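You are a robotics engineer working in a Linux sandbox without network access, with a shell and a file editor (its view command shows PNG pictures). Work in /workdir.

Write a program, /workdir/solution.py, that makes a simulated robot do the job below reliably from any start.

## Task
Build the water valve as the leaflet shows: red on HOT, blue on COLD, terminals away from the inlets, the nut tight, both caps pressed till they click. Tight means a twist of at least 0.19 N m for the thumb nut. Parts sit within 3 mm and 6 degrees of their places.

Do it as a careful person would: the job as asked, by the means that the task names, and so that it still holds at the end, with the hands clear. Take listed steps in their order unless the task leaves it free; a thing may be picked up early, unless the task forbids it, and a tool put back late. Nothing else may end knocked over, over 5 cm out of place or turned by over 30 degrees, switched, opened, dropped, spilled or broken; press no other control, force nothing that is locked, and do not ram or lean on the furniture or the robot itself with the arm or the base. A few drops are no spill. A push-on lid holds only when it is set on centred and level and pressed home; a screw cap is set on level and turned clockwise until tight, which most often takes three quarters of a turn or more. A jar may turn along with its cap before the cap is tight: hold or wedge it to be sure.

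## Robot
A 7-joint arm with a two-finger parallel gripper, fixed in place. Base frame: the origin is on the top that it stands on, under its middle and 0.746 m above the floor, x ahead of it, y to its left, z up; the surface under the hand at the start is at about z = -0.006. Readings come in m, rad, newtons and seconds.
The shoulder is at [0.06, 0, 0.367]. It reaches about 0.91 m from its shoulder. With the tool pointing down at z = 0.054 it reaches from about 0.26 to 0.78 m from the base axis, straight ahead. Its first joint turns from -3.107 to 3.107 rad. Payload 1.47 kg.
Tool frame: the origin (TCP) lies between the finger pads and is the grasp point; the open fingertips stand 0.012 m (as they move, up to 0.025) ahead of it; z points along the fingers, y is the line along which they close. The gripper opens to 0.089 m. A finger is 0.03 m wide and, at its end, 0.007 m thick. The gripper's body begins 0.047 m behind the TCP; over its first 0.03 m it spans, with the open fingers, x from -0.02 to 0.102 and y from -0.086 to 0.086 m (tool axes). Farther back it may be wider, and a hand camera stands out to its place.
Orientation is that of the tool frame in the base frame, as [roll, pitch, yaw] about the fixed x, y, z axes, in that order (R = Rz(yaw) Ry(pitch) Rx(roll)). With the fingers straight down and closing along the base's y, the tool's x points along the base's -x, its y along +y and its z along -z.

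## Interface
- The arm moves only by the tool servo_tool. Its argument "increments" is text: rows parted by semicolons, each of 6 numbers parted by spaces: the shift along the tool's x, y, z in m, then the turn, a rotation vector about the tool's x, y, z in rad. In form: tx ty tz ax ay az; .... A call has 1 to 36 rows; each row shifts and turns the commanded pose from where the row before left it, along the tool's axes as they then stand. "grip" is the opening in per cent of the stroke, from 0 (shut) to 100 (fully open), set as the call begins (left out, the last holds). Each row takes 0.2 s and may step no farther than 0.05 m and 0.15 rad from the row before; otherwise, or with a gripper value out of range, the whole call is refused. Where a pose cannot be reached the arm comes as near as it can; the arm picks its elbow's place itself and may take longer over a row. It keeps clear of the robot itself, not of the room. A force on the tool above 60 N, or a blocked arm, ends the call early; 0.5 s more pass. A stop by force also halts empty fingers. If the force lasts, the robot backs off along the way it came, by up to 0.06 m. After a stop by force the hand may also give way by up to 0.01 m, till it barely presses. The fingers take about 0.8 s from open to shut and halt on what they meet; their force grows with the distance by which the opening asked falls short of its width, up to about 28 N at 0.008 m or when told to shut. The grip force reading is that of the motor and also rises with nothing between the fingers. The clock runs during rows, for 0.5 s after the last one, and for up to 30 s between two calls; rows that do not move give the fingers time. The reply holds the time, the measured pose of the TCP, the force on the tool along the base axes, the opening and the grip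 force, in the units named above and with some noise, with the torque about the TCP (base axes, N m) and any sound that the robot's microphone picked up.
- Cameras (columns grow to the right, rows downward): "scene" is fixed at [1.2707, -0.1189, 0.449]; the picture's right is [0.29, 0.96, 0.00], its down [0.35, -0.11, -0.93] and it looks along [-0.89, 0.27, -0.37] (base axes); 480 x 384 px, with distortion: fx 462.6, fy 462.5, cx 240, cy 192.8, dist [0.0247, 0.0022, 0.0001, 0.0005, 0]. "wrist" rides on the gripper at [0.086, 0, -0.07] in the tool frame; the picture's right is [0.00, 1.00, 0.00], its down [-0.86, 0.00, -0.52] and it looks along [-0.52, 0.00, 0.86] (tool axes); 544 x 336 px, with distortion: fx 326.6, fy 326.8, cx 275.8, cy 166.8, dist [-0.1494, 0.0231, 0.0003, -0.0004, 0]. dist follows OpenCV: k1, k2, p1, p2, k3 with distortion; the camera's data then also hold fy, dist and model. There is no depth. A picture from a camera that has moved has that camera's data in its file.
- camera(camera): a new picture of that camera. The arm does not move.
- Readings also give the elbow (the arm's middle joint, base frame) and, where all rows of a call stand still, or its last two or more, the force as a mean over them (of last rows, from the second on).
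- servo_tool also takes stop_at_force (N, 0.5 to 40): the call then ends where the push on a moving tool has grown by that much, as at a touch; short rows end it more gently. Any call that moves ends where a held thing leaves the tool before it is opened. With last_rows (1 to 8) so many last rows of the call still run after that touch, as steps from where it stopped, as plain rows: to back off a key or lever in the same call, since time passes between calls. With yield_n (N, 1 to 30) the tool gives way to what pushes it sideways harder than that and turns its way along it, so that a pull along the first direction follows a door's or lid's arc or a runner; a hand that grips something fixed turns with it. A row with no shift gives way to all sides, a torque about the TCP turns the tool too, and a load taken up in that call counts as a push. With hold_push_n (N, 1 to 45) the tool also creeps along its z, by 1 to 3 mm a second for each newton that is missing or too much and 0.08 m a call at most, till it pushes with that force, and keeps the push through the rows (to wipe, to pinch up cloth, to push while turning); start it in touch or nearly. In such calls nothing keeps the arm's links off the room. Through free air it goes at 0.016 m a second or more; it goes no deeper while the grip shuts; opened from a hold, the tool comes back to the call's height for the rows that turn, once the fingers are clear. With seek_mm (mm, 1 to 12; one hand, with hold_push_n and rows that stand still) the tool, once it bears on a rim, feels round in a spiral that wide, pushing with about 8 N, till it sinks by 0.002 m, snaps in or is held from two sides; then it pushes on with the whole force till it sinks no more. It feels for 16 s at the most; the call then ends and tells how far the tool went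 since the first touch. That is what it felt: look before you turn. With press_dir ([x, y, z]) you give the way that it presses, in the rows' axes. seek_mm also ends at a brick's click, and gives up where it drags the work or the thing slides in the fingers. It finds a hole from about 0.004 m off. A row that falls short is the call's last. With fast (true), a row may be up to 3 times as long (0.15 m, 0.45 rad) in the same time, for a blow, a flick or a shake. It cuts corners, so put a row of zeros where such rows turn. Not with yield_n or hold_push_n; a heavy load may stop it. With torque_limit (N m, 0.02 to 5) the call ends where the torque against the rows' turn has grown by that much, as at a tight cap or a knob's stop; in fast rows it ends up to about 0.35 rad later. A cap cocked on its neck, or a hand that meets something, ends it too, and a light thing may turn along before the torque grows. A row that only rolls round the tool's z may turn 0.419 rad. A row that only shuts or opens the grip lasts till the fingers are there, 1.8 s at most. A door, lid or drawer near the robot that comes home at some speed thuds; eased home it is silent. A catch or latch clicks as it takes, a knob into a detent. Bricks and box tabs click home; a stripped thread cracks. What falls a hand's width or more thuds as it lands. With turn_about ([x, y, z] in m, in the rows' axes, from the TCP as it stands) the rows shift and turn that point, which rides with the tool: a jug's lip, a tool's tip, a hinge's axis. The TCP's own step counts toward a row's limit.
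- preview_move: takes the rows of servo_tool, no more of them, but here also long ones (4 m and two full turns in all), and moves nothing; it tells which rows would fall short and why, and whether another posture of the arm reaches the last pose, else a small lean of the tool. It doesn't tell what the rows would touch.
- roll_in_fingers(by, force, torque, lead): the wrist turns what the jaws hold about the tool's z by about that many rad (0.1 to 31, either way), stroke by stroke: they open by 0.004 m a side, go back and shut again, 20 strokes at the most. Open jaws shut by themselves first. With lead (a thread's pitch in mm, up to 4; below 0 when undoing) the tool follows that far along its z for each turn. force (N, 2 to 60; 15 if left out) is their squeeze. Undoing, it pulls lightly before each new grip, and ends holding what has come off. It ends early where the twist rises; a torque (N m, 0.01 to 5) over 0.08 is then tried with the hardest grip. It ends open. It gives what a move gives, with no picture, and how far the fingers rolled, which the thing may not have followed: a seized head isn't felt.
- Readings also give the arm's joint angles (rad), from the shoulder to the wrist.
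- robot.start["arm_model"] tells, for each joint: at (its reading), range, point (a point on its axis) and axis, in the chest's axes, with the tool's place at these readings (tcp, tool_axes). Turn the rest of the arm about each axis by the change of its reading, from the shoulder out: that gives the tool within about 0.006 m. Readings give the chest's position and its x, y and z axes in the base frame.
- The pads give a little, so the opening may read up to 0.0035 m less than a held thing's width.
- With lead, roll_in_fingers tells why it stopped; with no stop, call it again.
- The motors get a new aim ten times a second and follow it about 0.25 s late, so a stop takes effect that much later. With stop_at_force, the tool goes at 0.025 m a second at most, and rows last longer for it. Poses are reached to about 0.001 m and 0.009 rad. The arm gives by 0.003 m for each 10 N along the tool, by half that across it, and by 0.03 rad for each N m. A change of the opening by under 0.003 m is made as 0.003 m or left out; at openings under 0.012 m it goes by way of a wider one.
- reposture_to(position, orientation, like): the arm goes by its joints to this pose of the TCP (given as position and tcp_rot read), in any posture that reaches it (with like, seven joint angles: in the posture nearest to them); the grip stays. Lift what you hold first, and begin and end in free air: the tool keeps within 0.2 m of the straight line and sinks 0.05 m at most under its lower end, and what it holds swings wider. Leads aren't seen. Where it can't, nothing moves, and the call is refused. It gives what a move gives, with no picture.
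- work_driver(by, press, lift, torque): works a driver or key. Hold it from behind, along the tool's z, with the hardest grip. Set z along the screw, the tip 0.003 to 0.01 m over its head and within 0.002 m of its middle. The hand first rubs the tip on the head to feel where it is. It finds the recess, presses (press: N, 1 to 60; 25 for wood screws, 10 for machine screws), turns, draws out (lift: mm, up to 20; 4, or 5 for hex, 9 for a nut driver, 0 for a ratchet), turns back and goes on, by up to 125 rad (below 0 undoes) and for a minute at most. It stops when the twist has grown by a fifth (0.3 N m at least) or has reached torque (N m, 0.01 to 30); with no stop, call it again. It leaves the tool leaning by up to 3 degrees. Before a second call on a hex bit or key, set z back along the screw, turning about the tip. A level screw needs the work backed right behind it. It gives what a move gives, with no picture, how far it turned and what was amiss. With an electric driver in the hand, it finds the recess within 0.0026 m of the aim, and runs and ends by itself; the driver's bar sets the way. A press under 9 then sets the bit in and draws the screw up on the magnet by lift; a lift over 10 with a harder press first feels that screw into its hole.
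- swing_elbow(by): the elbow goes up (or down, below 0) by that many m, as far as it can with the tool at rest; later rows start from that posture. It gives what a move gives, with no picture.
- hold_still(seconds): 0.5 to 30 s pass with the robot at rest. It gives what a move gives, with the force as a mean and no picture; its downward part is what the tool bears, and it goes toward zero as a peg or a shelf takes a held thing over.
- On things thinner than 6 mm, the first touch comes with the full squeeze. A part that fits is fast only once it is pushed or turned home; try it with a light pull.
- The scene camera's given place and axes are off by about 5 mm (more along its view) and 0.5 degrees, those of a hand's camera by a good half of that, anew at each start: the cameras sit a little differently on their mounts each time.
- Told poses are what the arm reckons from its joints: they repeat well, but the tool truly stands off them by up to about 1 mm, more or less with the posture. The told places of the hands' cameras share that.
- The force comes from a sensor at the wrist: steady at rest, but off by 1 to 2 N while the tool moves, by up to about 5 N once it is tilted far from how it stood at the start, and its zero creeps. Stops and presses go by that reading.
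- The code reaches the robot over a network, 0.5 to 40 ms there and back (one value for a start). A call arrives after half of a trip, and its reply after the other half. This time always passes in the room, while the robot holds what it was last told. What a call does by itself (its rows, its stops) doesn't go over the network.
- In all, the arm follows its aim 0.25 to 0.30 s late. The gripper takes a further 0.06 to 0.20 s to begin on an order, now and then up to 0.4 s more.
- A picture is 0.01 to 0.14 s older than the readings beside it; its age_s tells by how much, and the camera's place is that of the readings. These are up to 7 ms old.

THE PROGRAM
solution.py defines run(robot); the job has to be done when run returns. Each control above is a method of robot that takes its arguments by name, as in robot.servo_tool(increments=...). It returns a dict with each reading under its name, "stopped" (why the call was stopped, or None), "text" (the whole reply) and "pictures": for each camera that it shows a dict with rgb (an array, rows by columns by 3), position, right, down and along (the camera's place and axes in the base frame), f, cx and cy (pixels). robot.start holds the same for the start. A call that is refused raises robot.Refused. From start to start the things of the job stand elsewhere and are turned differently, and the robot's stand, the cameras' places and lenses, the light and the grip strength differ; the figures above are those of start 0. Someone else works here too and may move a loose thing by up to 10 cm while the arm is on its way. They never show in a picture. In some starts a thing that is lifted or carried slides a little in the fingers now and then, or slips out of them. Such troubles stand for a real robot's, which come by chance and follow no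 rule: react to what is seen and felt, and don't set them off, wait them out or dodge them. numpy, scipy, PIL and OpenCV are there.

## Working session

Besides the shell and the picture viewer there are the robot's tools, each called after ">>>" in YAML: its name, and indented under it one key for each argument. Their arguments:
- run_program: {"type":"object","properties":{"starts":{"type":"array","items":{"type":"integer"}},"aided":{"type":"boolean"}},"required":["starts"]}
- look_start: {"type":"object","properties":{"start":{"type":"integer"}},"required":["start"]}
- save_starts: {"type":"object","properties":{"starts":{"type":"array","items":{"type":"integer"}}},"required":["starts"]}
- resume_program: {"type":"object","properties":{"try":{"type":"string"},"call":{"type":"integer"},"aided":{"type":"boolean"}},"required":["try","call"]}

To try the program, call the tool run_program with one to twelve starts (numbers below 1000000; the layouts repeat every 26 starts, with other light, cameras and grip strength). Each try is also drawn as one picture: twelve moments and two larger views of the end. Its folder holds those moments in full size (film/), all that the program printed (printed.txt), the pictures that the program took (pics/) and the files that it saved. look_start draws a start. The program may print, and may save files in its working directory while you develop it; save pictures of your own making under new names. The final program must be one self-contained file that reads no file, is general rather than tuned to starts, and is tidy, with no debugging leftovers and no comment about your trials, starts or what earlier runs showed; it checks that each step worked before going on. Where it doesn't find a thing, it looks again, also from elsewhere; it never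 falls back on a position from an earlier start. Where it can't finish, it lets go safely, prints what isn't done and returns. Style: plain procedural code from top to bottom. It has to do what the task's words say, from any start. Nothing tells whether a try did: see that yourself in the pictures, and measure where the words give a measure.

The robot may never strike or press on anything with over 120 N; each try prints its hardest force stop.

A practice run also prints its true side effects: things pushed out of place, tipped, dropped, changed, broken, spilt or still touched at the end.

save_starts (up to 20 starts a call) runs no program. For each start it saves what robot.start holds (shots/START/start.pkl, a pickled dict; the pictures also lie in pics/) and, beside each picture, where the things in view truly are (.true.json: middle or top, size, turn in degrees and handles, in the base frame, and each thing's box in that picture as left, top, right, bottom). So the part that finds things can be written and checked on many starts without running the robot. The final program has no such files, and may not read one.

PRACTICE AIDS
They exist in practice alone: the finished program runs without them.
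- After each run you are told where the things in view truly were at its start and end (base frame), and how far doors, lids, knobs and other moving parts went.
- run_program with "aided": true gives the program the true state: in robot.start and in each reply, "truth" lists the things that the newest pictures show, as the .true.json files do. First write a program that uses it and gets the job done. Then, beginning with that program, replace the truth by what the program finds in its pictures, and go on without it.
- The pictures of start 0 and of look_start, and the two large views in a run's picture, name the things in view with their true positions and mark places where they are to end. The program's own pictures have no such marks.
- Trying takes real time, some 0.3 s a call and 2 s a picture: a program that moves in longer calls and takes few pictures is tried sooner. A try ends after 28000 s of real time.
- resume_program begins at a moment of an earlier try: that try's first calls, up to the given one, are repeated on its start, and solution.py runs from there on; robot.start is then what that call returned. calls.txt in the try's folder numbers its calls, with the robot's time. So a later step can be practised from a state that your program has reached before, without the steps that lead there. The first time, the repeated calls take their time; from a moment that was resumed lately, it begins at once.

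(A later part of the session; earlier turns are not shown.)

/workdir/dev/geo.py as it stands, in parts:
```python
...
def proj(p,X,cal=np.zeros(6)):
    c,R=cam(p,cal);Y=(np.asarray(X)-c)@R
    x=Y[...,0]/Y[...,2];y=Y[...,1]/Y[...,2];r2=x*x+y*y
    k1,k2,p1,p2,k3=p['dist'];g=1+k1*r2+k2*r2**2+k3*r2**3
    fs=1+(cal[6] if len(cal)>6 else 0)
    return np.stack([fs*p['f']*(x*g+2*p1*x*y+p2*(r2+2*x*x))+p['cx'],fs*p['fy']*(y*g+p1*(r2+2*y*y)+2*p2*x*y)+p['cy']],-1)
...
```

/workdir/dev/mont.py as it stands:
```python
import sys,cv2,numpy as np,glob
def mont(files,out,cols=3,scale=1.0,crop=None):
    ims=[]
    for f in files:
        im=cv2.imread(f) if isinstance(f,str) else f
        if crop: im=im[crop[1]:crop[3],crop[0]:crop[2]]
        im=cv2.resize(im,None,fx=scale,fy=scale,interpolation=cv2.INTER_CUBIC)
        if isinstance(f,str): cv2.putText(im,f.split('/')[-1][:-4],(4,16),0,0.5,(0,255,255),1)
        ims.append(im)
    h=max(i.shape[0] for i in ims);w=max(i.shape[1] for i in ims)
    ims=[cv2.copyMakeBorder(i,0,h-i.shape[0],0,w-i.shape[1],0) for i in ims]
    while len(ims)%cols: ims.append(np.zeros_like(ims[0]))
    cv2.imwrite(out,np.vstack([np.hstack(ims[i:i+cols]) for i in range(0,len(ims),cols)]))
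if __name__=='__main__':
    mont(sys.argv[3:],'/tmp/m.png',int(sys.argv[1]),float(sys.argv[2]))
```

View /tmp/m.png

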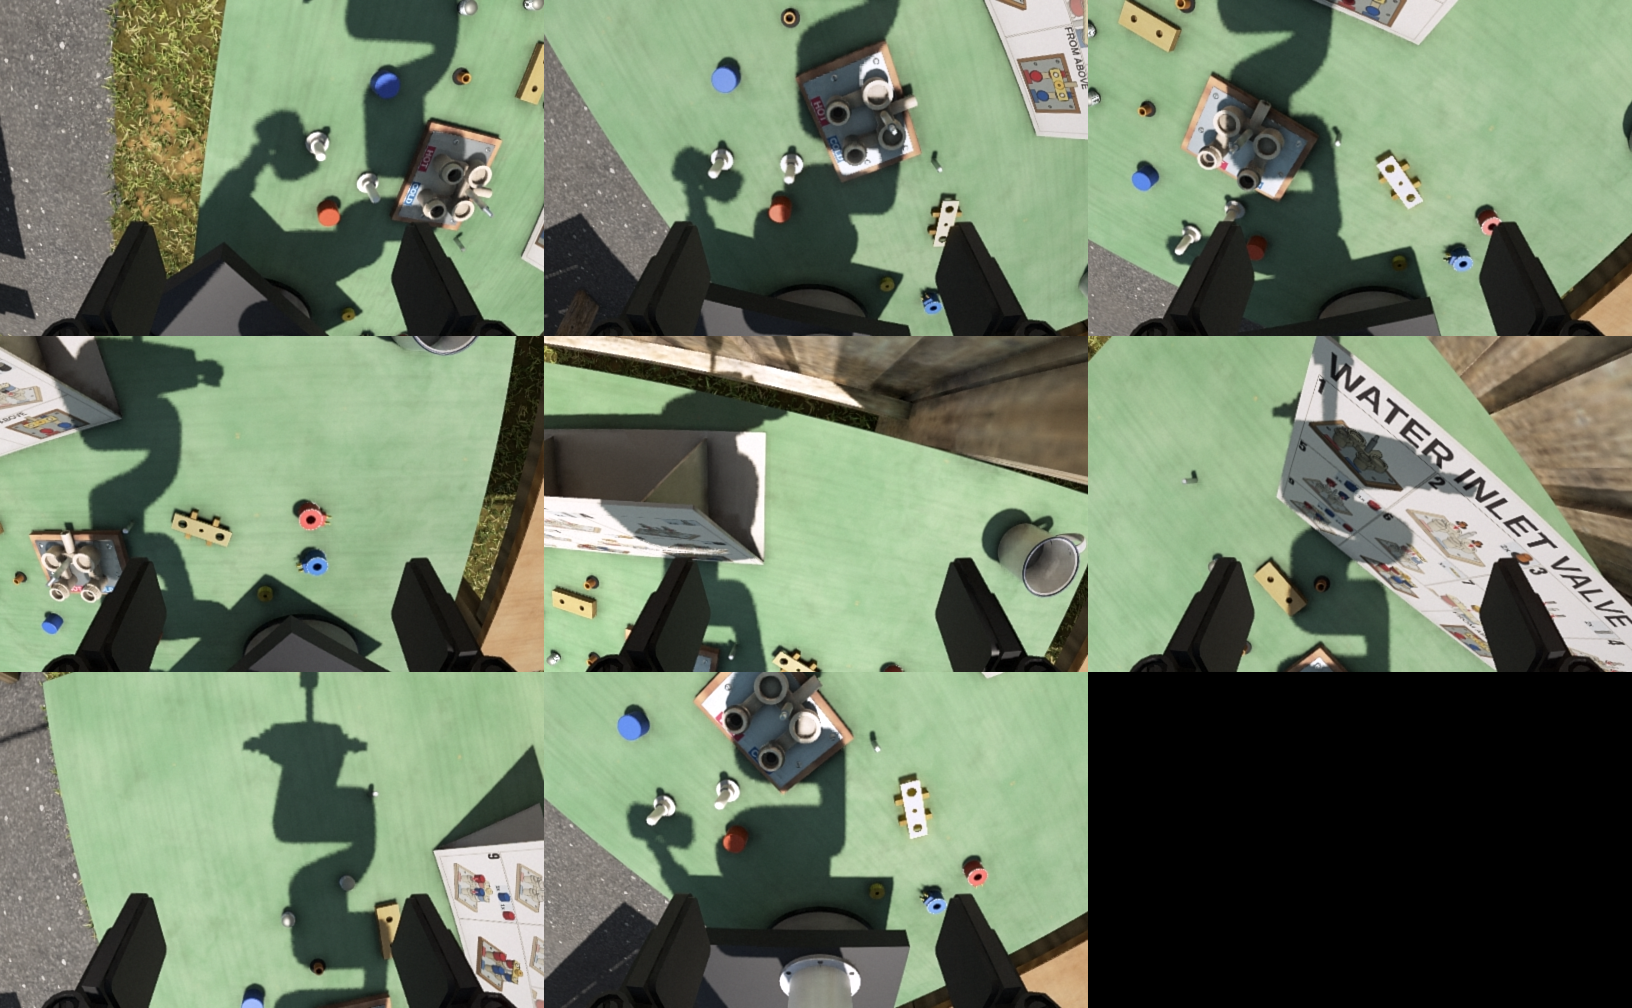

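```bash
cd /workdir/dev; cat > t.py <<'E'
import pickle,glob,json,numpy as np
for s in range(26):
    f=glob.glob(f'/workdir/shots/{s}/pics/*.true.json')
    seen={}
    for g in f:
        d=json.load(open(g))
        for t in (d if isinstance(d,list) else d.get('things',d.get('truth',[]))):
            if 'leaf' in t['name']: seen=t
    print(s,{k:v for k,v in seen.items() if k not in('name','box','handles')})
for s in (3,6,8):
    L=pickle.load(open(f'/workdir/runs/009_start{s}/log.pkl','rb'))
    for t,r,m in L[:9]:
        print(s,m['position'],[ (x['centre'],x['size'],x['yaw'],x['tilt'],x['foot_top_z']) for x in r['truth'] if 'leaf' in x['name']])
E
python3 t.py; cd ..; grep -n "limit" runs/009_start{4,14}/calls.txt runs/009_start{4,14}/printed.txt | cut -c1-300 | head; head -c 600 runs/009_start4/calls.txt
```

```text
0 {'centre': [0.481, 0.479, 0.127], 'size': [0.42, 0.193, 0.265], 'yaw': 10.0, 'tilt': 0, 'foot_top_z': [-0.006, 0.26]}
1 {}
2 {'centre': [0.391, 0.479, 0.123], 'size': [0.42, 0.193, 0.265], 'yaw': -3.0, 'tilt': 0, 'foot_top_z': [-0.009, 0.256]}
3 {'centre': [0.694, -0.1, 0.124], 'size': [0.42, 0.193, 0.265], 'yaw': -129.0, 'tilt': 0, 'foot_top_z': [-0.008, 0.257]}
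4 {}
5 {}
6 {'centre': [0.582, 0.079, 0.129], 'size': [0.42, 0.193, 0.265], 'yaw': -54.0, 'tilt': 0, 'foot_top_z': [-0.004, 0.262]}
7 {'centre': [0.402, 0.446, 0.128], 'size': [0.42, 0.193, 0.265], 'yaw': 5.0, 'tilt': 0, 'foot_top_z': [-0.005, 0.26]}
8 {'centre': [0.645, 0.022, 0.126], 'size': [0.42, 0.193, 0.265], 'yaw': -147.0, 'tilt': 0, 'foot_top_z': [-0.007, 0.258]}
9 {}
10 {'centre': [0.397, 0.548, 0.126], 'size': [0.42, 0.193, 0.265], 'yaw': 4.0, 'tilt': 0, 'foot_top_z': [-0.007, 0.259]}
11 {'centre': [0.402, 0.552, 0.127], 'size': [0.42, 0.193, 0.265], 'yaw': 5.0, 'tilt': 0, 'foot_top_z': [-0.006, 0.26]}
12 {'centre': [0.402, 0.577, 0.13], 'size': [0.42, 0.193, 0.265], 'yaw': 16.0, 'tilt': 0, 'foot_top_z': [-0.002, 0.263]}
13 {'centre': [0.639, 0.069, 0.128], 'size': [0.42, 0.193, 0.265], 'yaw': -40.0, 'tilt': 0, 'foot_top_z': [-0.005, 0.261]}
14 {}
15 {}
16 {'centre': [0.269, 0.562, 0.127], 'size': [0.42, 0.193, 0.265], 'yaw': 4.0, 'tilt': 0, 'foot_top_z': [-0.006, 0.259]}
17 {'centre': [0.407, -0.417, 0.131], 'size': [0.42, 0.193, 0.265], 'yaw': 173.0, 'tilt': 0, 'foot_top_z': [-0.002, 0.264]}
18 {}
19 {}
20 {'centre': [0.544, 0.418, 0.123], 'size': [0.42, 0.193, 0.265], 'yaw': -7.0, 'tilt': 0, 'foot_top_z': [-0.01, 0.256]}
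21 {}
22 {}
23 {'centre': [0.507, 0.559, 0.127], 'size': [0.42, 0.193, 0.265], 'yaw': -9.0, 'tilt': 0, 'foot_top_z': [-0.005, 0.26]}
24 {}
25 {}
3 [0.3209, 0.3287, 0.3397] []
3 [0.4609, 0.1242, 0.3403] [([0.694, -0.1, 0.124], [0.42, 0.193, 0.265], -129.0, 0, [-0.008, 0.257])]
3 [0.4615, -0.1243, 0.3396] [([0.694, -0.1, 0.124], [0.42, 0.193, 0.265], -129.0, 0, [-0.008, 0.257])]
3 [0.3213, -0.3293, 0.3399] []
3 [0.5445, -0.3535, 0.3494] [([0.694, -0.1, 0.124], [0.42, 0.193, 0.265], -129.0, 0, [-0.008, 0.257])]
3 [0.7401, 0.0001, 0.3394] [([0.694, -0.1, 0.124], [0.42, 0.193, 0.265], -129.0, 0, [-0.008, 0.257])]
3 [0.657, 0.3262, 0.3398] []
3 [0.4205, 0.0004, 0.3398] [([0.694, -0.1, 0.124], [0.42, 0.193, 0.265], -129.0, 0, [-0.008, 0.257])]
3 [0.4205, 0.0004, 0.3399] [([0.694, -0.1, 0.124], [0.42, 0.193, 0.265], -129.0, 0, [-0.008, 0.257])]
6 [0.3214, 0.3291, 0.3396] [([0.582, 0.079, 0.129], [0.42, 0.193, 0.265], -54.0, 0, [-0.004, 0.262])]
6 [0.4613, 0.1247, 0.3404] [([0.582, 0.079, 0.129], [0.42, 0.193, 0.265], -54.0, 0, [-0.004, 0.262])]
6 [0.461, -0.1243, 0.34] [([0.582, 0.079, 0.129], [0.42, 0.193, 0.265], -54.0, 0, [-0.004, 0.262])]
6 [0.321, -0.3291, 0.3398] []
6 [0.657, -0.326, 0.3401] []
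6 [0.7404, 0.0007, 0.3396] [([0.582, 0.079, 0.129], [0.42, 0.193, 0.265], -54.0, 0, [-0.004, 0.262])]
6 [0.729, 0.1164, 0.3393] [([0.582, 0.079, 0.129], [0.42, 0.193, 0.265], -54.0, 0, [-0.004, 0.262])]
6 [0.4195, -0.0002, 0.3402] [([0.582, 0.079, 0.129], [0.42, 0.193, 0.265], -54.0, 0, [-0.004, 0.262])]
6 [0.4198, -0.0, 0.3401] [([0.582, 0.079, 0.129], [0.42, 0.193, 0.265], -54.0, 0, [-0.004, 0.262])]
8 [0.3211, 0.3294, 0.3404] []
8 [0.4614, 0.1245, 0.3399] [([0.645, 0.022, 0.126], [0.42, 0.193, 0.265], -147.0, 0, [-0.007, 0.258])]
8 [0.4614, -0.1242, 0.3395] [([0.645, 0.022, 0.126], [0.42, 0.193, 0.265], -147.0, 0, [-0.007, 0.258])]
8 [0.321, -0.3289, 0.3398] []
8 [0.3943, -0.3495, 0.3501] []
8 [0.4046, -0.3485, 0.3462] []
8 [0.4181, -0.34, 0.3457] []
8 [0.42, -0.0001, 0.3394] [([0.645, 0.022, 0.126], [0.42, 0.193, 0.265], -147.0, 0, [-0.007, 0.258])]
8 [0.42, -0.0001, 0.3394] [([0.645, 0.022, 0.126], [0.42, 0.193, 0.265], -147.0, 0, [-0.007, 0.258])]
1 1.0 s servo_tool
2 4.9 s reposture_to
3 5.7 s servo_tool
4 5.7 s camera
5 7.9 s reposture_to
6 9.5 s servo_tool
7 9.5 s camera
8 11.8 s reposture_to
9 13.3 s servo_tool
10 13.3 s camera
11 15.6 s reposture_to
12 17.2 s servo_tool
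13 17.2 s camera
14 19.5 s reposture_to
15 21.1 s servo_tool
16 21.1 s camera
17 22.4 s reposture_to
18 23.2 s servo_tool
19 23.2 s camera
20 25.4 s reposture_to
21 26.9 s servo_tool
22 27.0 s camera
23 29.4 s reposture_to
24 29.4 s camera
25 31.0 s servo_tool
26 31.0 s camera
27 31.8 s servo_tool
28 33.2 s reposture_to
29 34.3 s reposture_to
30 36.4 s reposture_to
```

View /workdir/runs/009_start8/film.png

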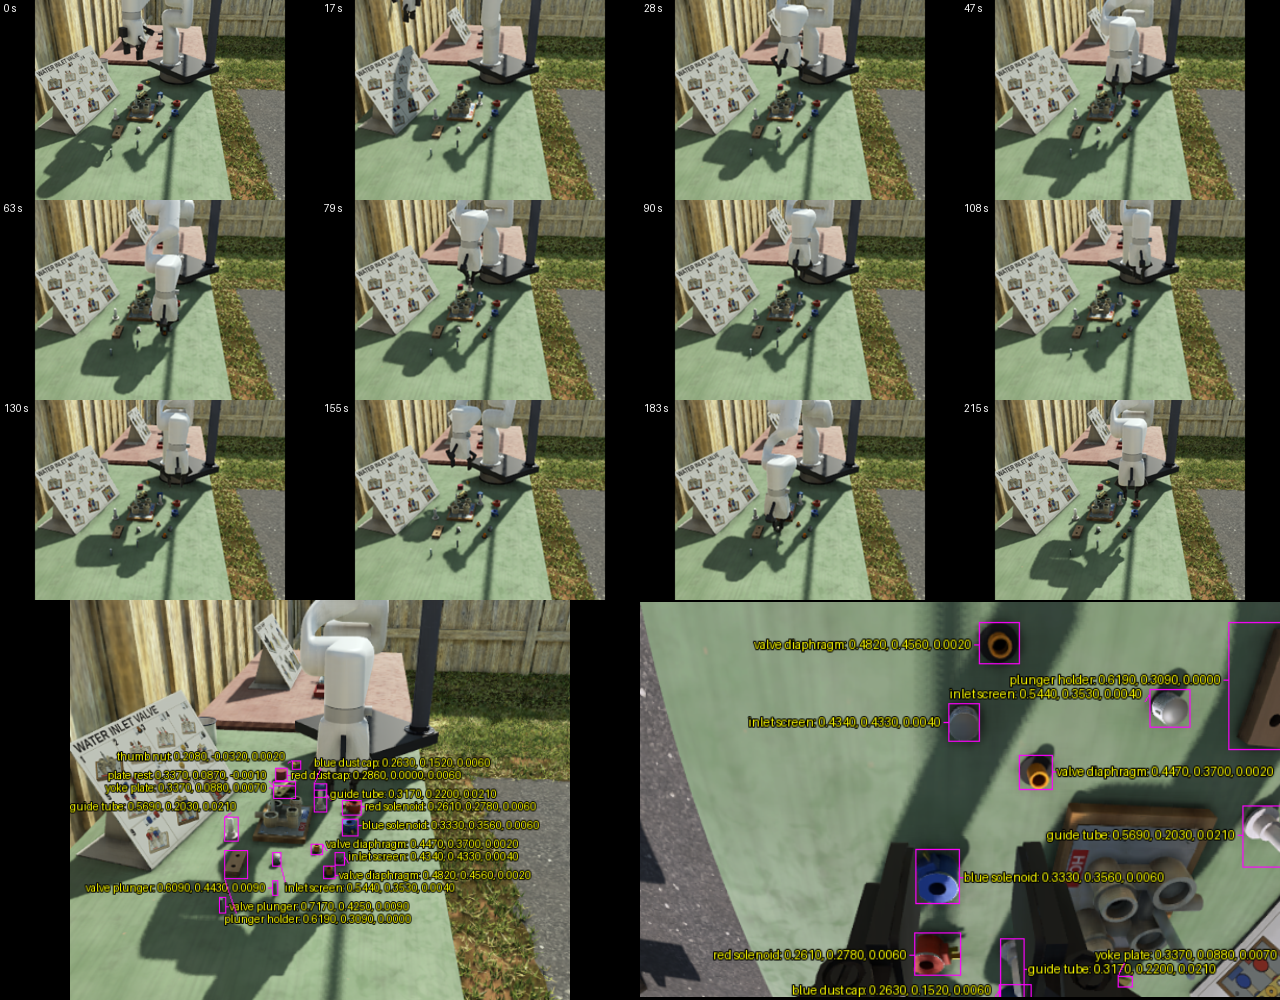

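```bash
cd /workdir/dev; cat > crops.py <<'E'
import pickle,sys,cv2,numpy as np
from geo import *
from mont import mont
names=['valve diaphragm','valve plunger','guide tube','red solenoid','blue solenoid','yoke plate','thumb nut','inlet screen','red dust cap','blue dust cap']
tag=sys.argv[1];sz=int(sys.argv[2]);sc=float(sys.argv[3])
rows=[]
for s in (1,2,3,4,5,6,7,8,9,14,17,20):
    L=pickle.load(open(f'/workdir/runs/009_start{s}/log.pkl','rb'))
    for n in names:
        im=np.zeros((sz,sz,3),np.uint8)
        for t,r,m in L:
            if t==n+' '+tag:
                p=r['pictures']['wrist'];c=[x for x in r['truth'] if x['name']==n]
                if not c: continue
                c=min(c,key=lambda x:np.linalg.norm(np.array(x['centre'])-m['position']))
                uv=proj(p,np.array(c['centre']));im=cv2.getRectSubPix(p['rgb'][...,::-1].copy(),(sz,sz),tuple(np.round(uv).tolist()))[::-1,::-1].copy();break
        rows.append(im)
k=len(names);rows=[rows[j*k+i] for i in range(k) for j in range(12)]
mont(rows,'/tmp/m.png',12,sc)
E
python3 crops.py B 90 1.7
```

```text
(no output)
```

View /tmp/m.png

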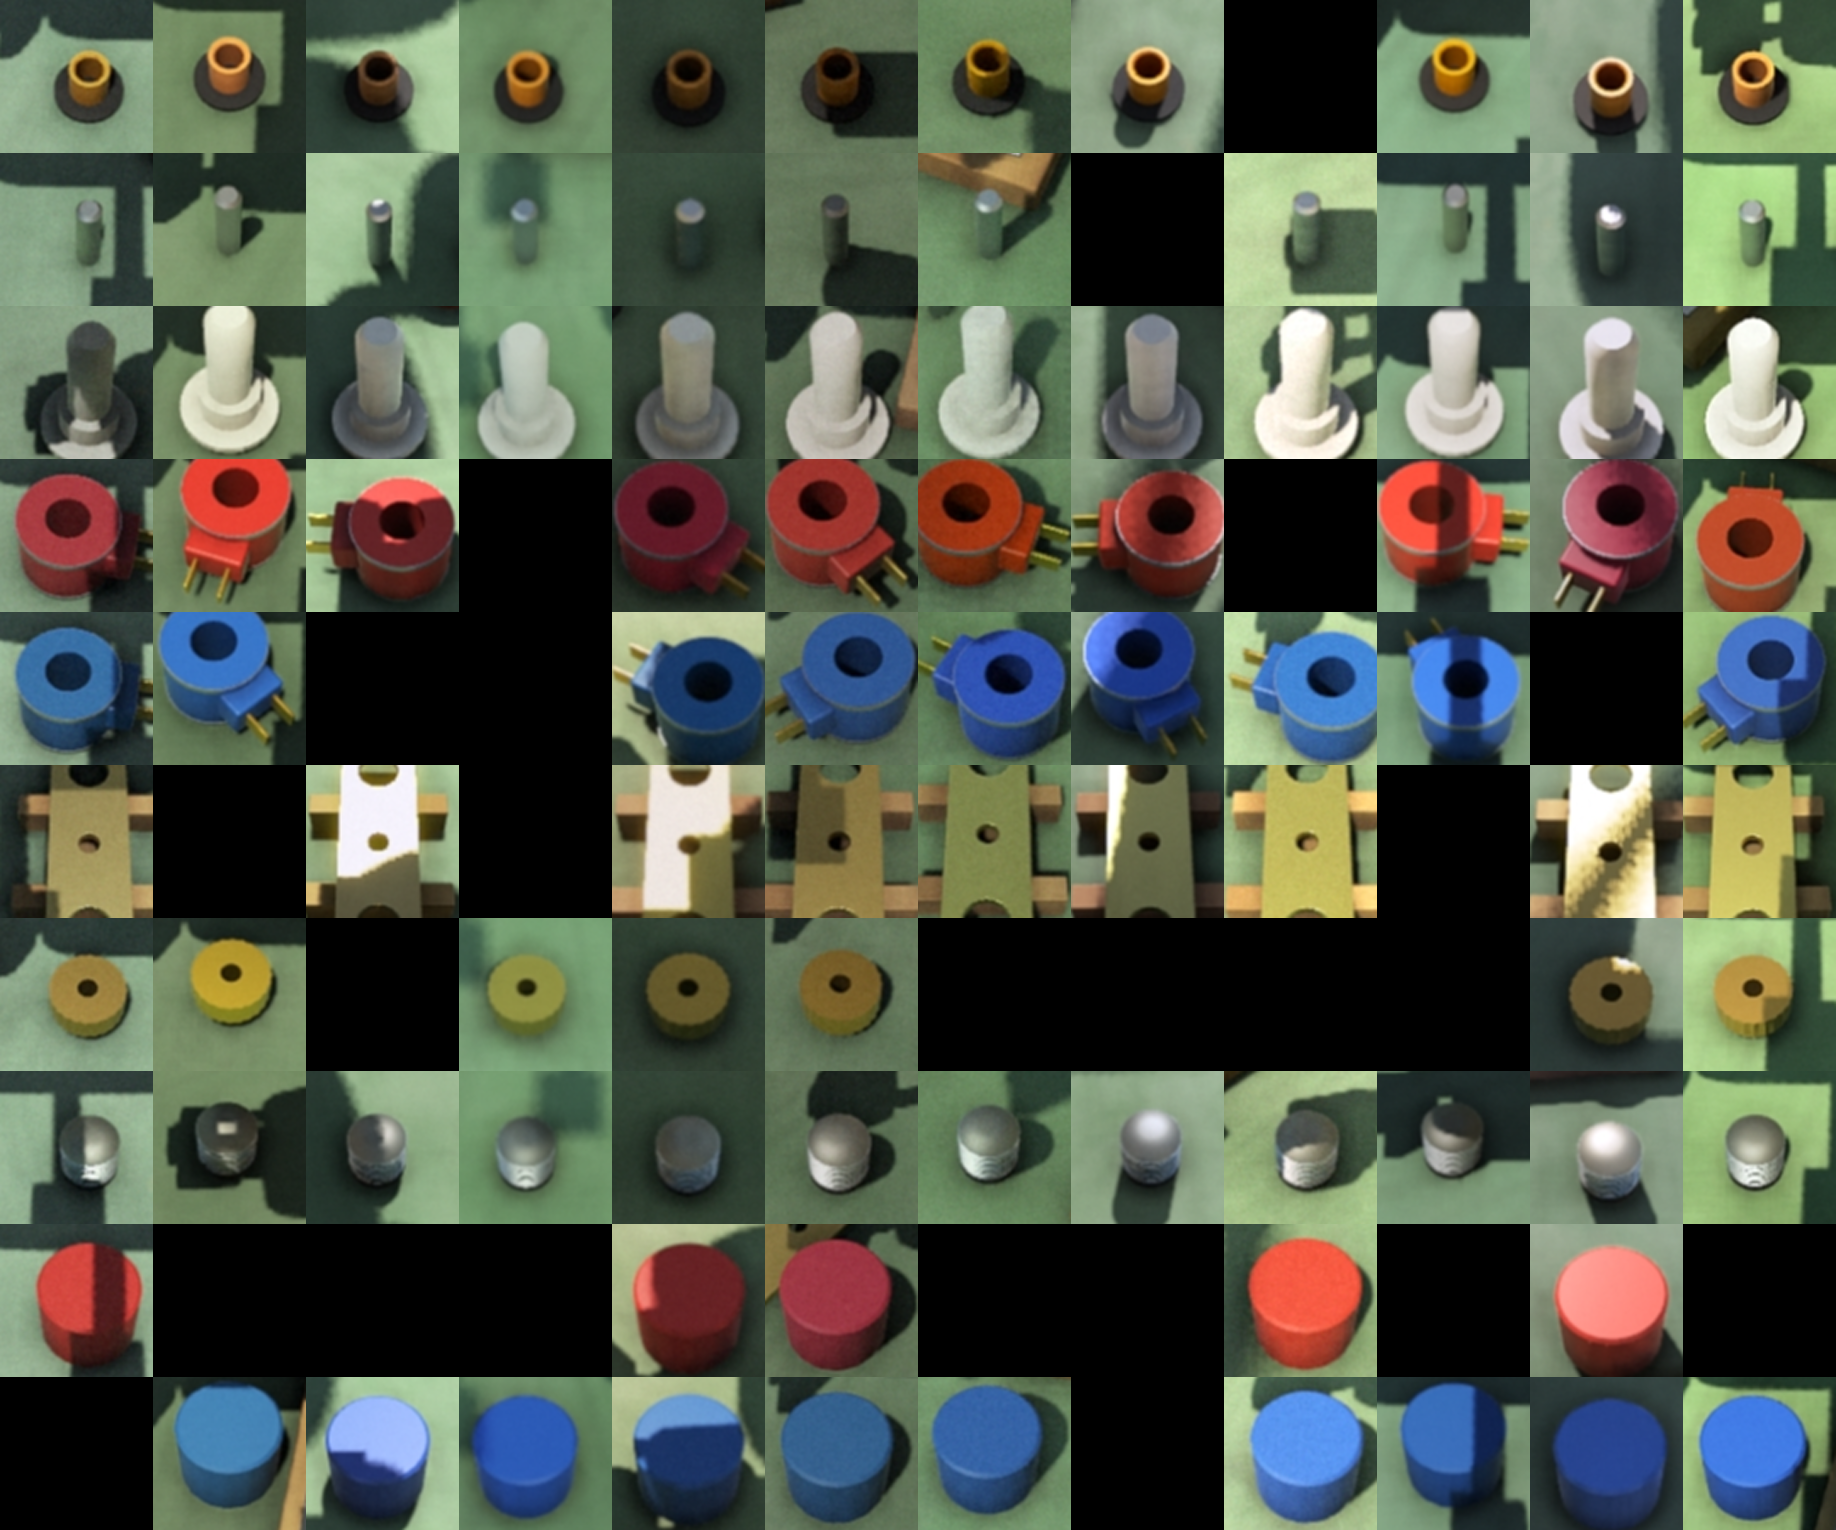

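```bash
cd /workdir/dev; python3 crops.py D 130 1.15
```

```text
(no output)
```

View /tmp/m.png

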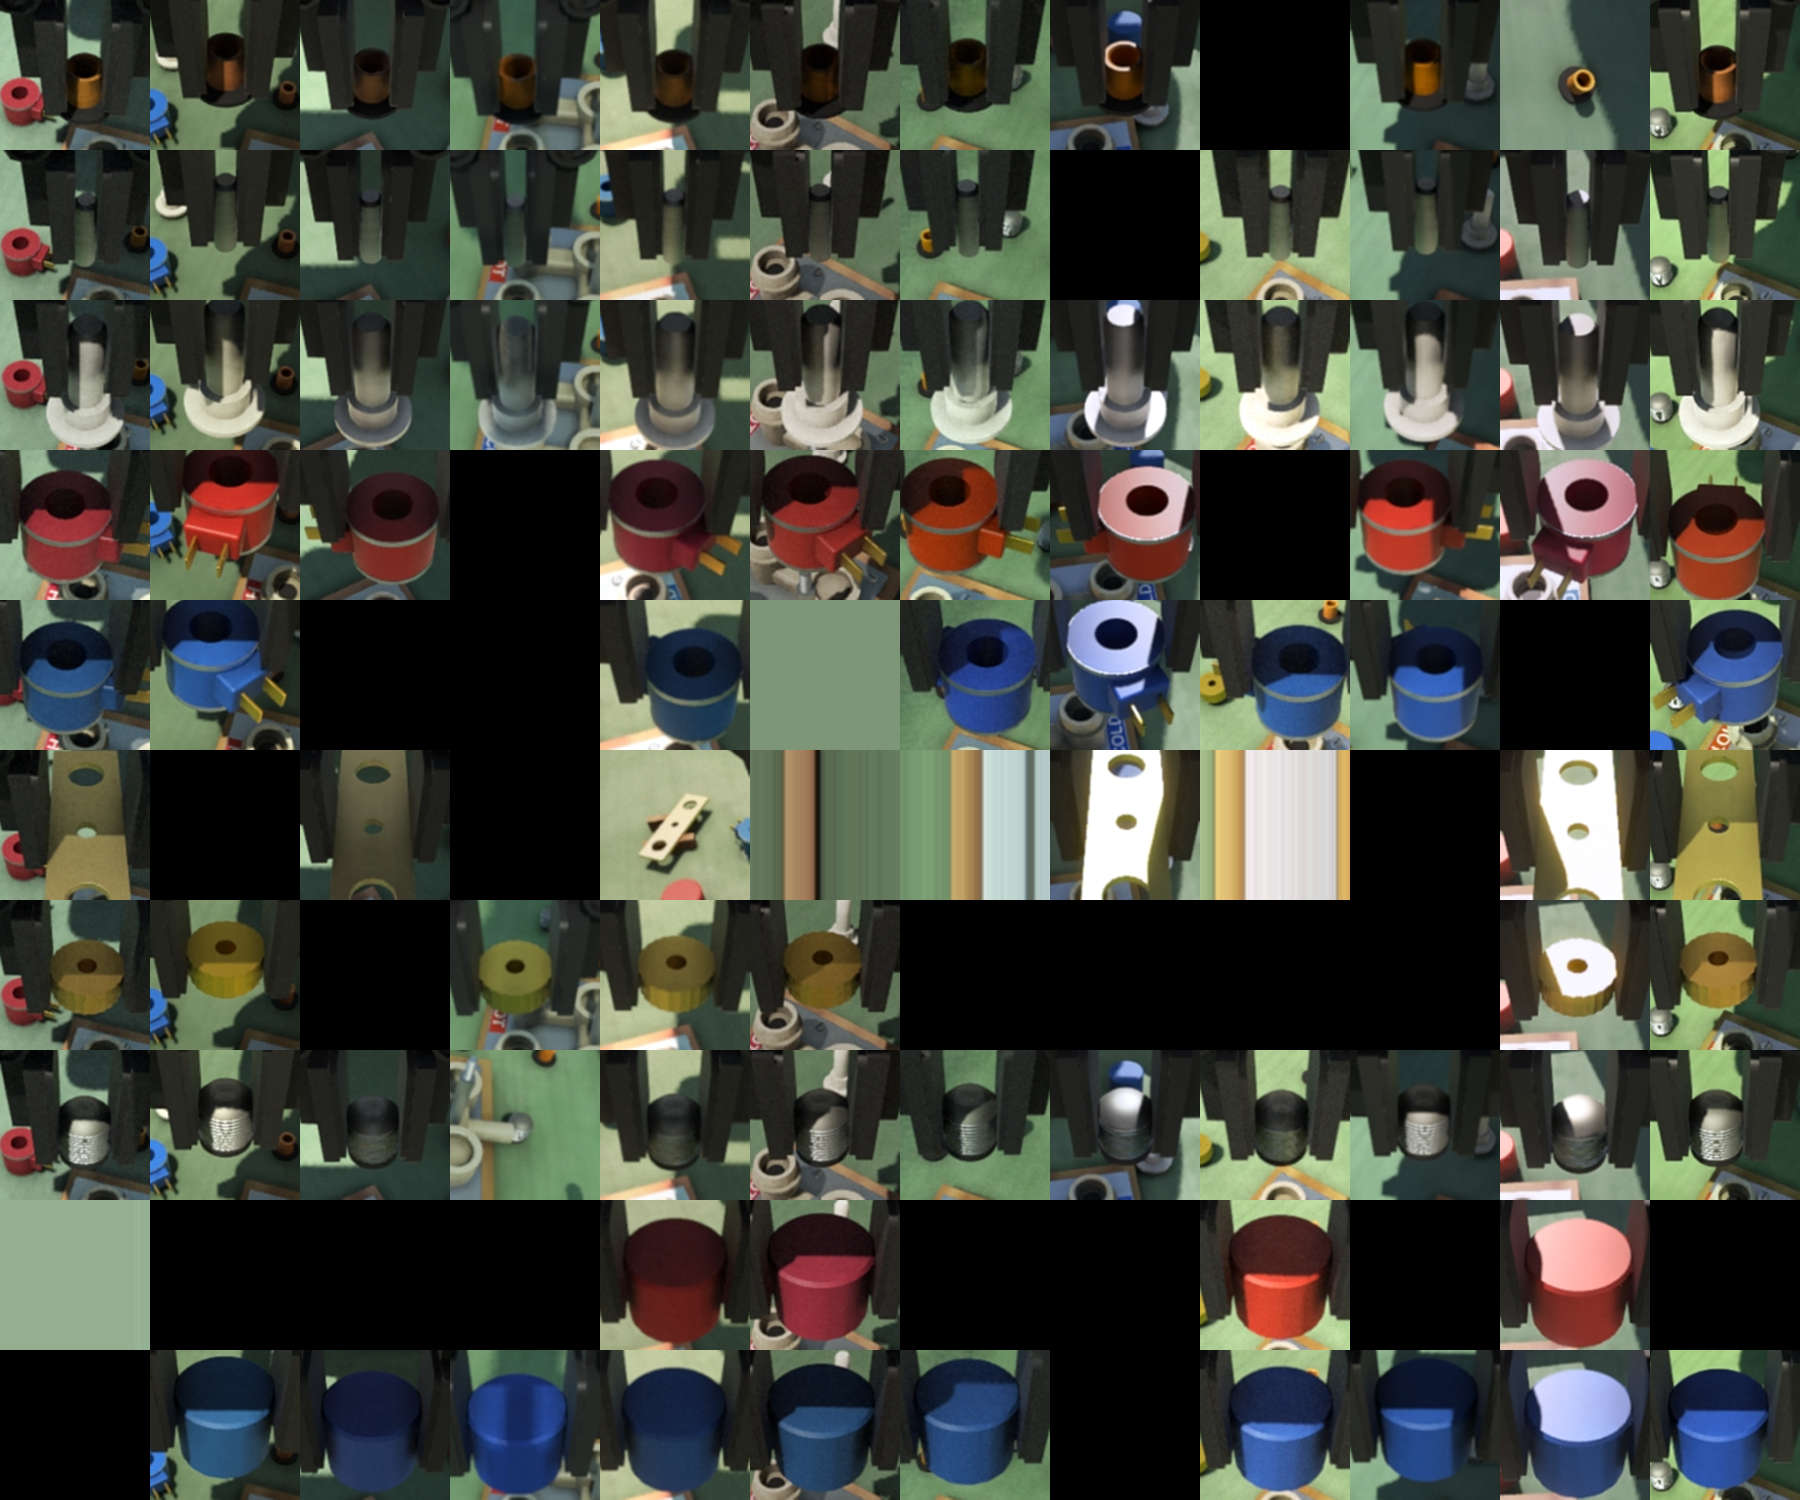

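```bash
cd /workdir/dev; cat > t.py <<'E'
import pickle,sys,cv2,numpy as np
from mont import mont
ims=[]
for s in (1,2,3,4,5,6,7,8,9,14,17,20):
    L=pickle.load(open(f'/workdir/runs/009_start{s}/log.pkl','rb'))
    l=[r for t,r,m in L if t=='valve plunger A'] or [r for t,r,m in L if t.endswith('A')]
    rgb=l[0]['pictures']['wrist']['rgb']
    f=np.log(cv2.GaussianBlur(rgb.astype(np.float32),(0,0),1.0)+6)
    g=f[...,1]-0.6*f[...,0]-0.4*f[...,2]
    m=np.median(g[:220]);print(s,m.round(3))
    ims+=[rgb[...,::-1].copy(),cv2.applyColorMap(np.clip(g/m*128+40,0,255).astype(np.uint8),cv2.COLORMAP_JET)]
mont(ims,'/tmp/m.png',4,0.85)
E
python3 t.py
```

```text
1 0.173
2 0.228
3 0.189
4 0.284
5 0.156
6 0.191
7 0.272
8 0.172
9 0.19
14 0.219
17 0.148
20 0.281
```

View /tmp/m.png

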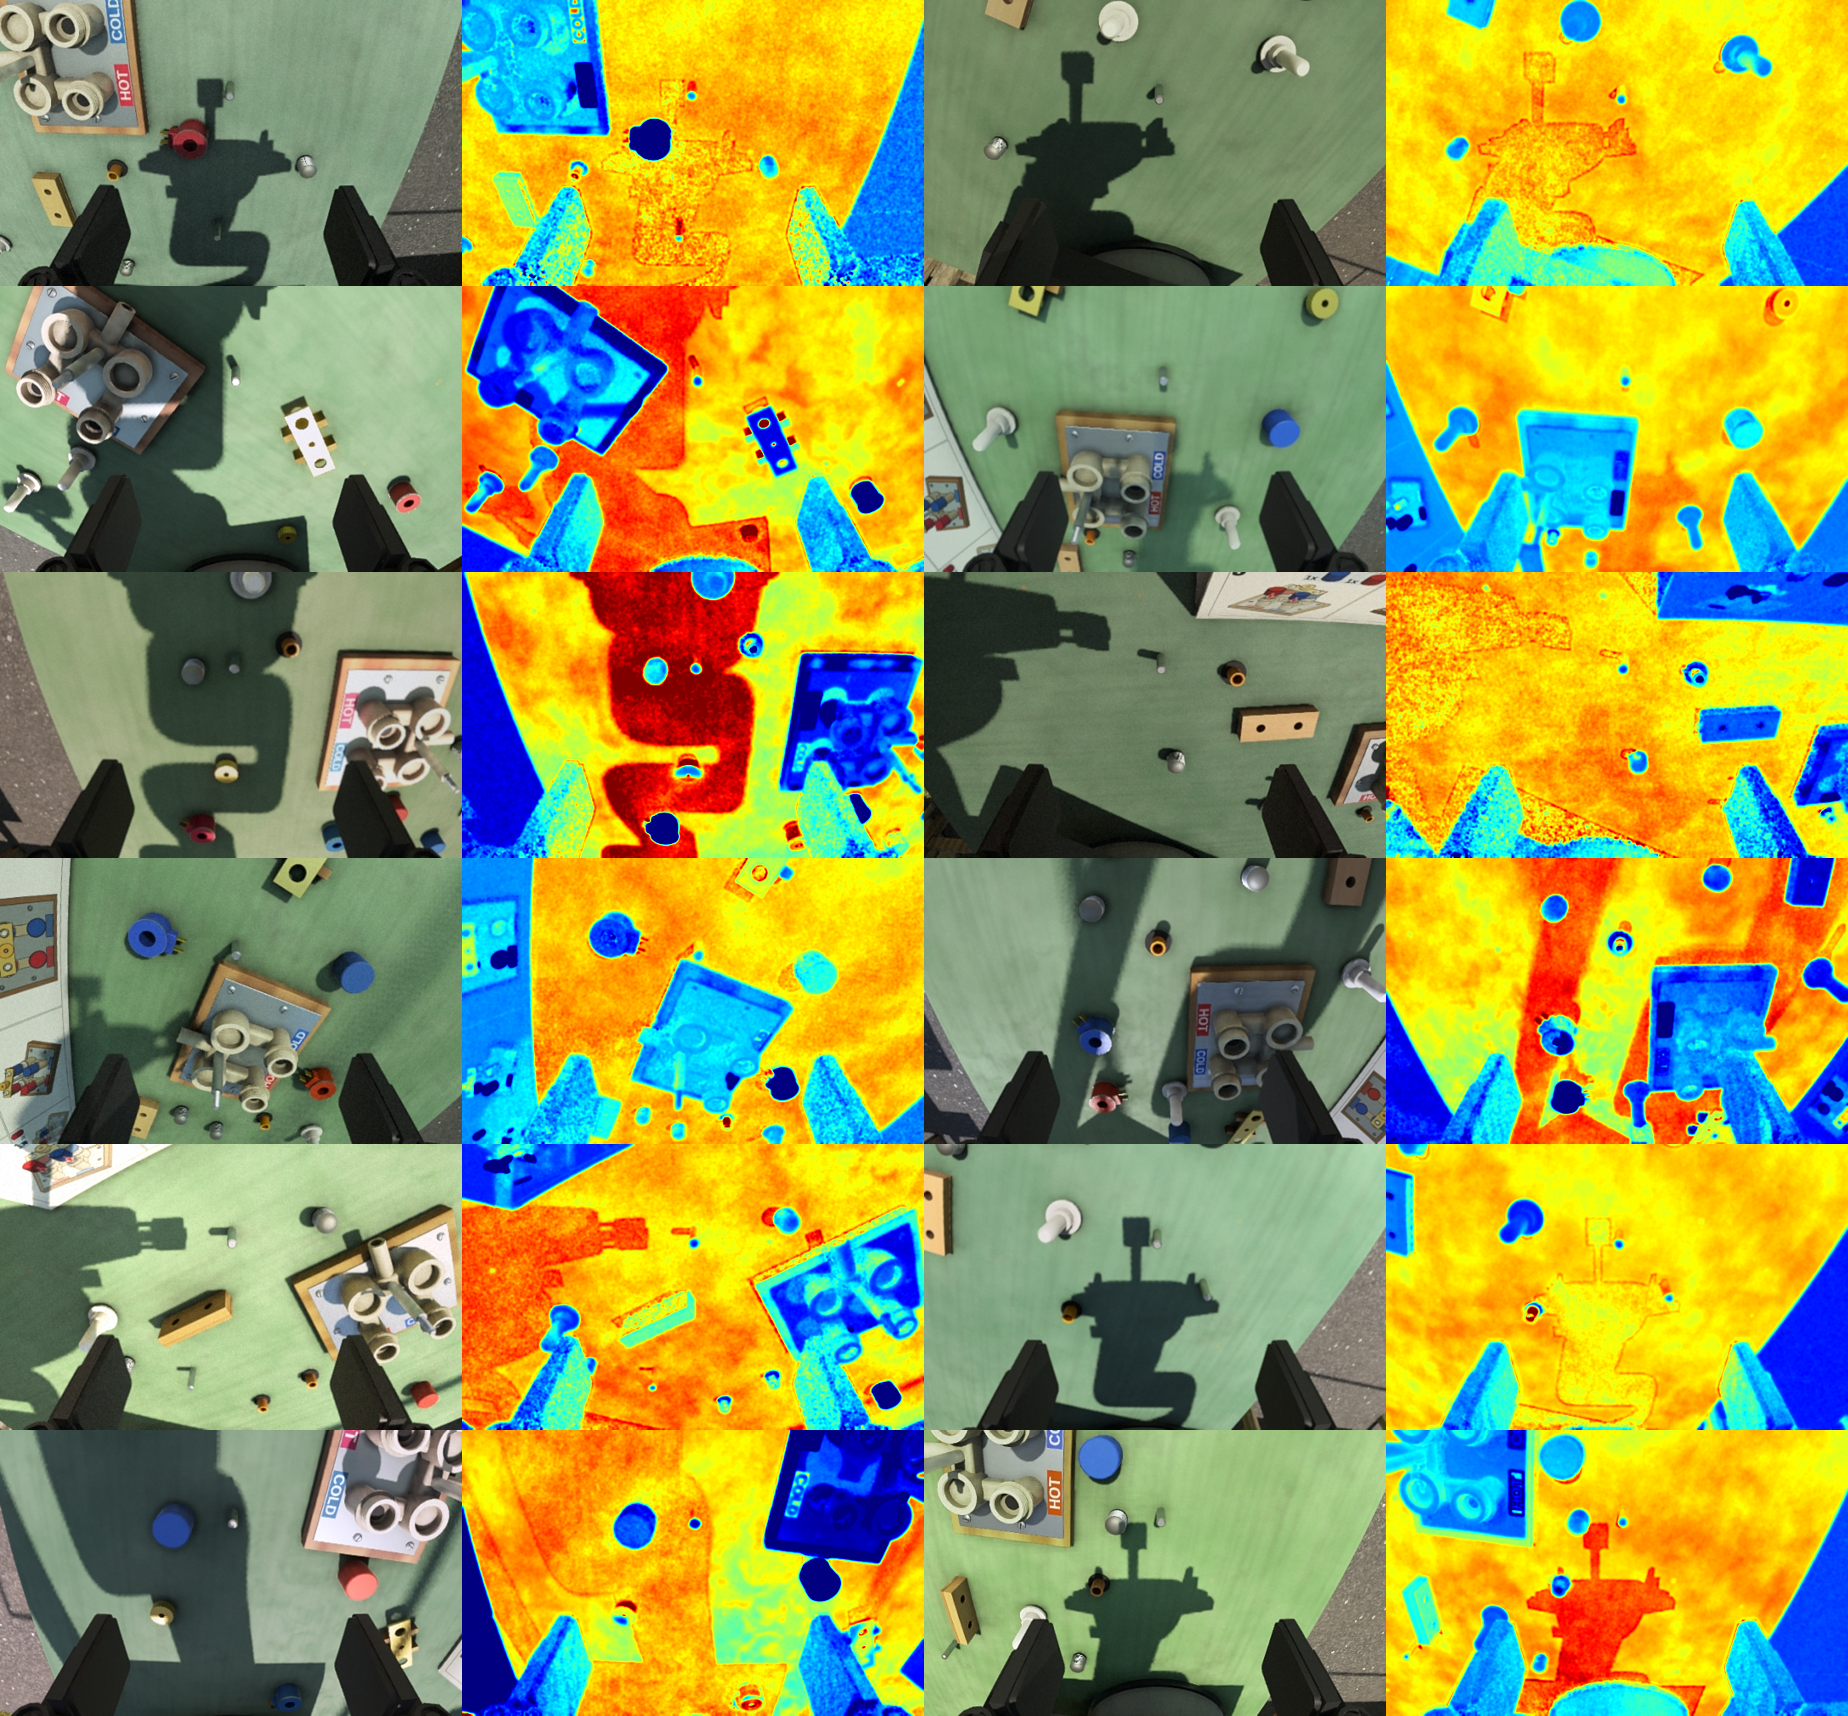

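```bash
cd /workdir/dev; cat > t.py <<'E'
import pickle,numpy as np
for s in (0,1,2,3,18,19,24,25):
    d=pickle.load(open(f'/workdir/shots/{s}/start.pkl','rb'))
    p=d['pictures']['wrist']
    print(s,d['position'],d['tcp_rot'],{k:(np.round(v,5).tolist() if not isinstance(v,str) else v) for k,v in p.items() if k not in('rgb',) and v is not None})
print(d['arm_model'])
E
python3 t.py; python3 - <<'E'
import pickle,cv2,sys,numpy as np
sys.path.insert(0,'/workdir/dev')
from geo import *
L=pickle.load(open('/workdir/runs/009_start20/log.pkl','rb'))
from mont import mont
ims=[]
for tag in('thumb nut A','thumb nut D'):
    t,r,m=[x for x in L if x[0]==tag][0]
    p=r['pictures']['wrist'];im=cv2.resize(np.clip((p['rgb'][...,::-1]/255.)**0.5*255,0,255).astype(np.uint8),None,fx=1.7,fy=1.7,interpolation=cv2.INTER_CUBIC)
    R=Rot.from_euler('xyz',m['tcp_rot']).as_matrix();w=m['width']/2;tip=0.025 if w<0.02 else 0.0126
    for s in(-1,1):
        for x in(-.015,.015):
            for y,z in((0,0),(0.007,0),(0,-.04),(.016,-.04)):
                uv=proj(p,np.array(m['position'])+R@[x,s*(w+y),tip+z])
                cv2.circle(im,tuple(np.round(uv*1.7).astype(int)),3,(255,0,255),-1)
    ims.append(im)
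mont(ims,'/tmp/m.png',2)
E
```

```text
0 [0.2142, 0.476, 0.3184] [3.141, 0.0, -3.141] {'position': [0.1273, 0.476, 0.3884], 'right': [0.0012, 1.0, -0.0006], 'down': [0.8566, -0.0007, 0.5161], 'along': [0.5161, -0.0011, -0.8566], 'f': 326.6, 'cx': 275.8, 'cy': 166.8, 'fy': 326.8, 'dist': [-0.1494, 0.0231, 0.0003, -0.0004, 0.0], 'model': 'radial', 'age_s': 0.095}
1 [0.4625, -0.0082, 0.2843] [3.14, 0.0, 3.14] {'position': [0.3754, -0.0081, 0.3545], 'right': [0.0011, 1.0, 0.0016], 'down': [0.8564, -0.0017, 0.5163], 'along': [0.5163, 0.0008, -0.8564], 'f': 326.6, 'cx': 275.8, 'cy': 166.8, 'fy': 326.8, 'dist': [-0.1494, 0.0231, 0.0003, -0.0004, 0.0], 'model': 'radial', 'age_s': 0.049}
2 [0.202, 0.2932, 0.3173] [-3.142, 0.0, -3.142] {'position': [0.1149, 0.2931, 0.3869], 'right': [-0.0007, 1.0, -0.0004], 'down': [0.8559, 0.0008, 0.5171], 'along': [0.5171, 0.0, -0.8559], 'f': 326.6, 'cx': 275.8, 'cy': 166.8, 'fy': 326.8, 'dist': [-0.1494, 0.0231, 0.0003, -0.0004, 0.0], 'model': 'radial', 'age_s': 0.084}
3 [0.5039, 0.0434, 0.327] [-3.141, 0.0, 3.14] {'position': [0.417, 0.0435, 0.3968], 'right': [0.0001, 1.0, -0.0005], 'down': [0.8552, 0.0002, 0.5183], 'along': [0.5183, -0.0005, -0.8552], 'f': 326.6, 'cx': 275.8, 'cy': 166.8, 'fy': 326.8, 'dist': [-0.1494, 0.0231, 0.0003, -0.0004, 0.0], 'model': 'radial', 'age_s': 0.038}
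18 [0.4515, 0.1018, 0.3145] [3.142, 0.0, -3.141] {'position': [0.3647, 0.102, 0.3843], 'right': [0.0018, 1.0, 0.0003], 'down': [0.8563, -0.0016, 0.5165], 'along': [0.5165, -0.0007, -0.8563], 'f': 326.6, 'cx': 275.8, 'cy': 166.8, 'fy': 326.8, 'dist': [-0.1494, 0.0231, 0.0003, -0.0004, 0.0], 'model': 'radial', 'age_s': 0.114}
19 [0.0933, 0.348, 0.3775] [-3.141, 0.0, 3.14] {'position': [0.0065, 0.348, 0.4473], 'right': [-0.0003, 1.0, 0.001], 'down': [0.8559, -0.0002, 0.5171], 'along': [0.5172, 0.001, -0.8559], 'f': 326.6, 'cx': 275.8, 'cy': 166.8, 'fy': 326.8, 'dist': [-0.1494, 0.0231, 0.0003, -0.0004, 0.0], 'model': 'radial', 'age_s': 0.116}
24 [0.4433, 0.1953, 0.3033] [3.142, 0.0, 3.141] {'position': [0.3565, 0.1953, 0.3732], 'right': [0.0013, 1.0, 0.0011], 'down': [0.8559, -0.0016, 0.5172], 'along': [0.5172, 0.0003, -0.8559], 'f': 326.6, 'cx': 275.8, 'cy': 166.8, 'fy': 326.8, 'dist': [-0.1494, 0.0231, 0.0003, -0.0004, 0.0], 'model': 'radial', 'age_s': 0.071}
25 [0.4679, 0.2574, 0.2803] [-3.142, 0.0, -3.141] {'position': [0.3811, 0.2574, 0.3501], 'right': [-0.0003, 1.0, 0.0004], 'down': [0.8552, 0.0001, 0.5183], 'along': [0.5183, 0.0005, -0.8552], 'f': 326.6, 'cx': 275.8, 'cy': 166.8, 'fy': 326.8, 'dist': [-0.1494, 0.0231, 0.0003, -0.0004, 0.0], 'model': 'radial', 'age_s': 0.038}
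{'at': [0.19809, 0.09774, 0.37437, 2.07205, -0.04276, 0.97896, -2.54696], 'range': [[-3.05433, 3.05433], [-2.02458, 2.05949], [-3.05433, 3.05433], [-0.05236, 3.15905], [-3.05433, 3.05433], [-1.65806, 3.10669], [-3.05433, 3.05433]], 'point': [[0.06, 0.0, 0.0], [0.06, 0.0, 0.0], [0.088, 0.0056, 0.2916], [0.132, 0.034, 0.2869], [0.405, 0.2147, 0.1601], [0.405, 0.2147, 0.1601], [0.468, 0.2573, 0.0631]], 'axis': [[0.0, 0.0, 1.0], [-0.1967, 0.9805, 0.0], [0.0957, 0.0192, 0.9952], [-0.5399, 0.841, 0.0357], [0.6874, 0.465, -0.5579], [-0.5601, 0.8284, 0.0003], [-0.0001, 0.0003, -1.0]], 'slides': [False, False, False, False, False, False, False], 'tcp': [0.468, 0.2574, -0.0867], 'tool_axes': [[-1.0, 0.0002, 0.0001], [0.0002, 1.0, 0.0003], [-0.0001, 0.0003, -1.0]]}
```

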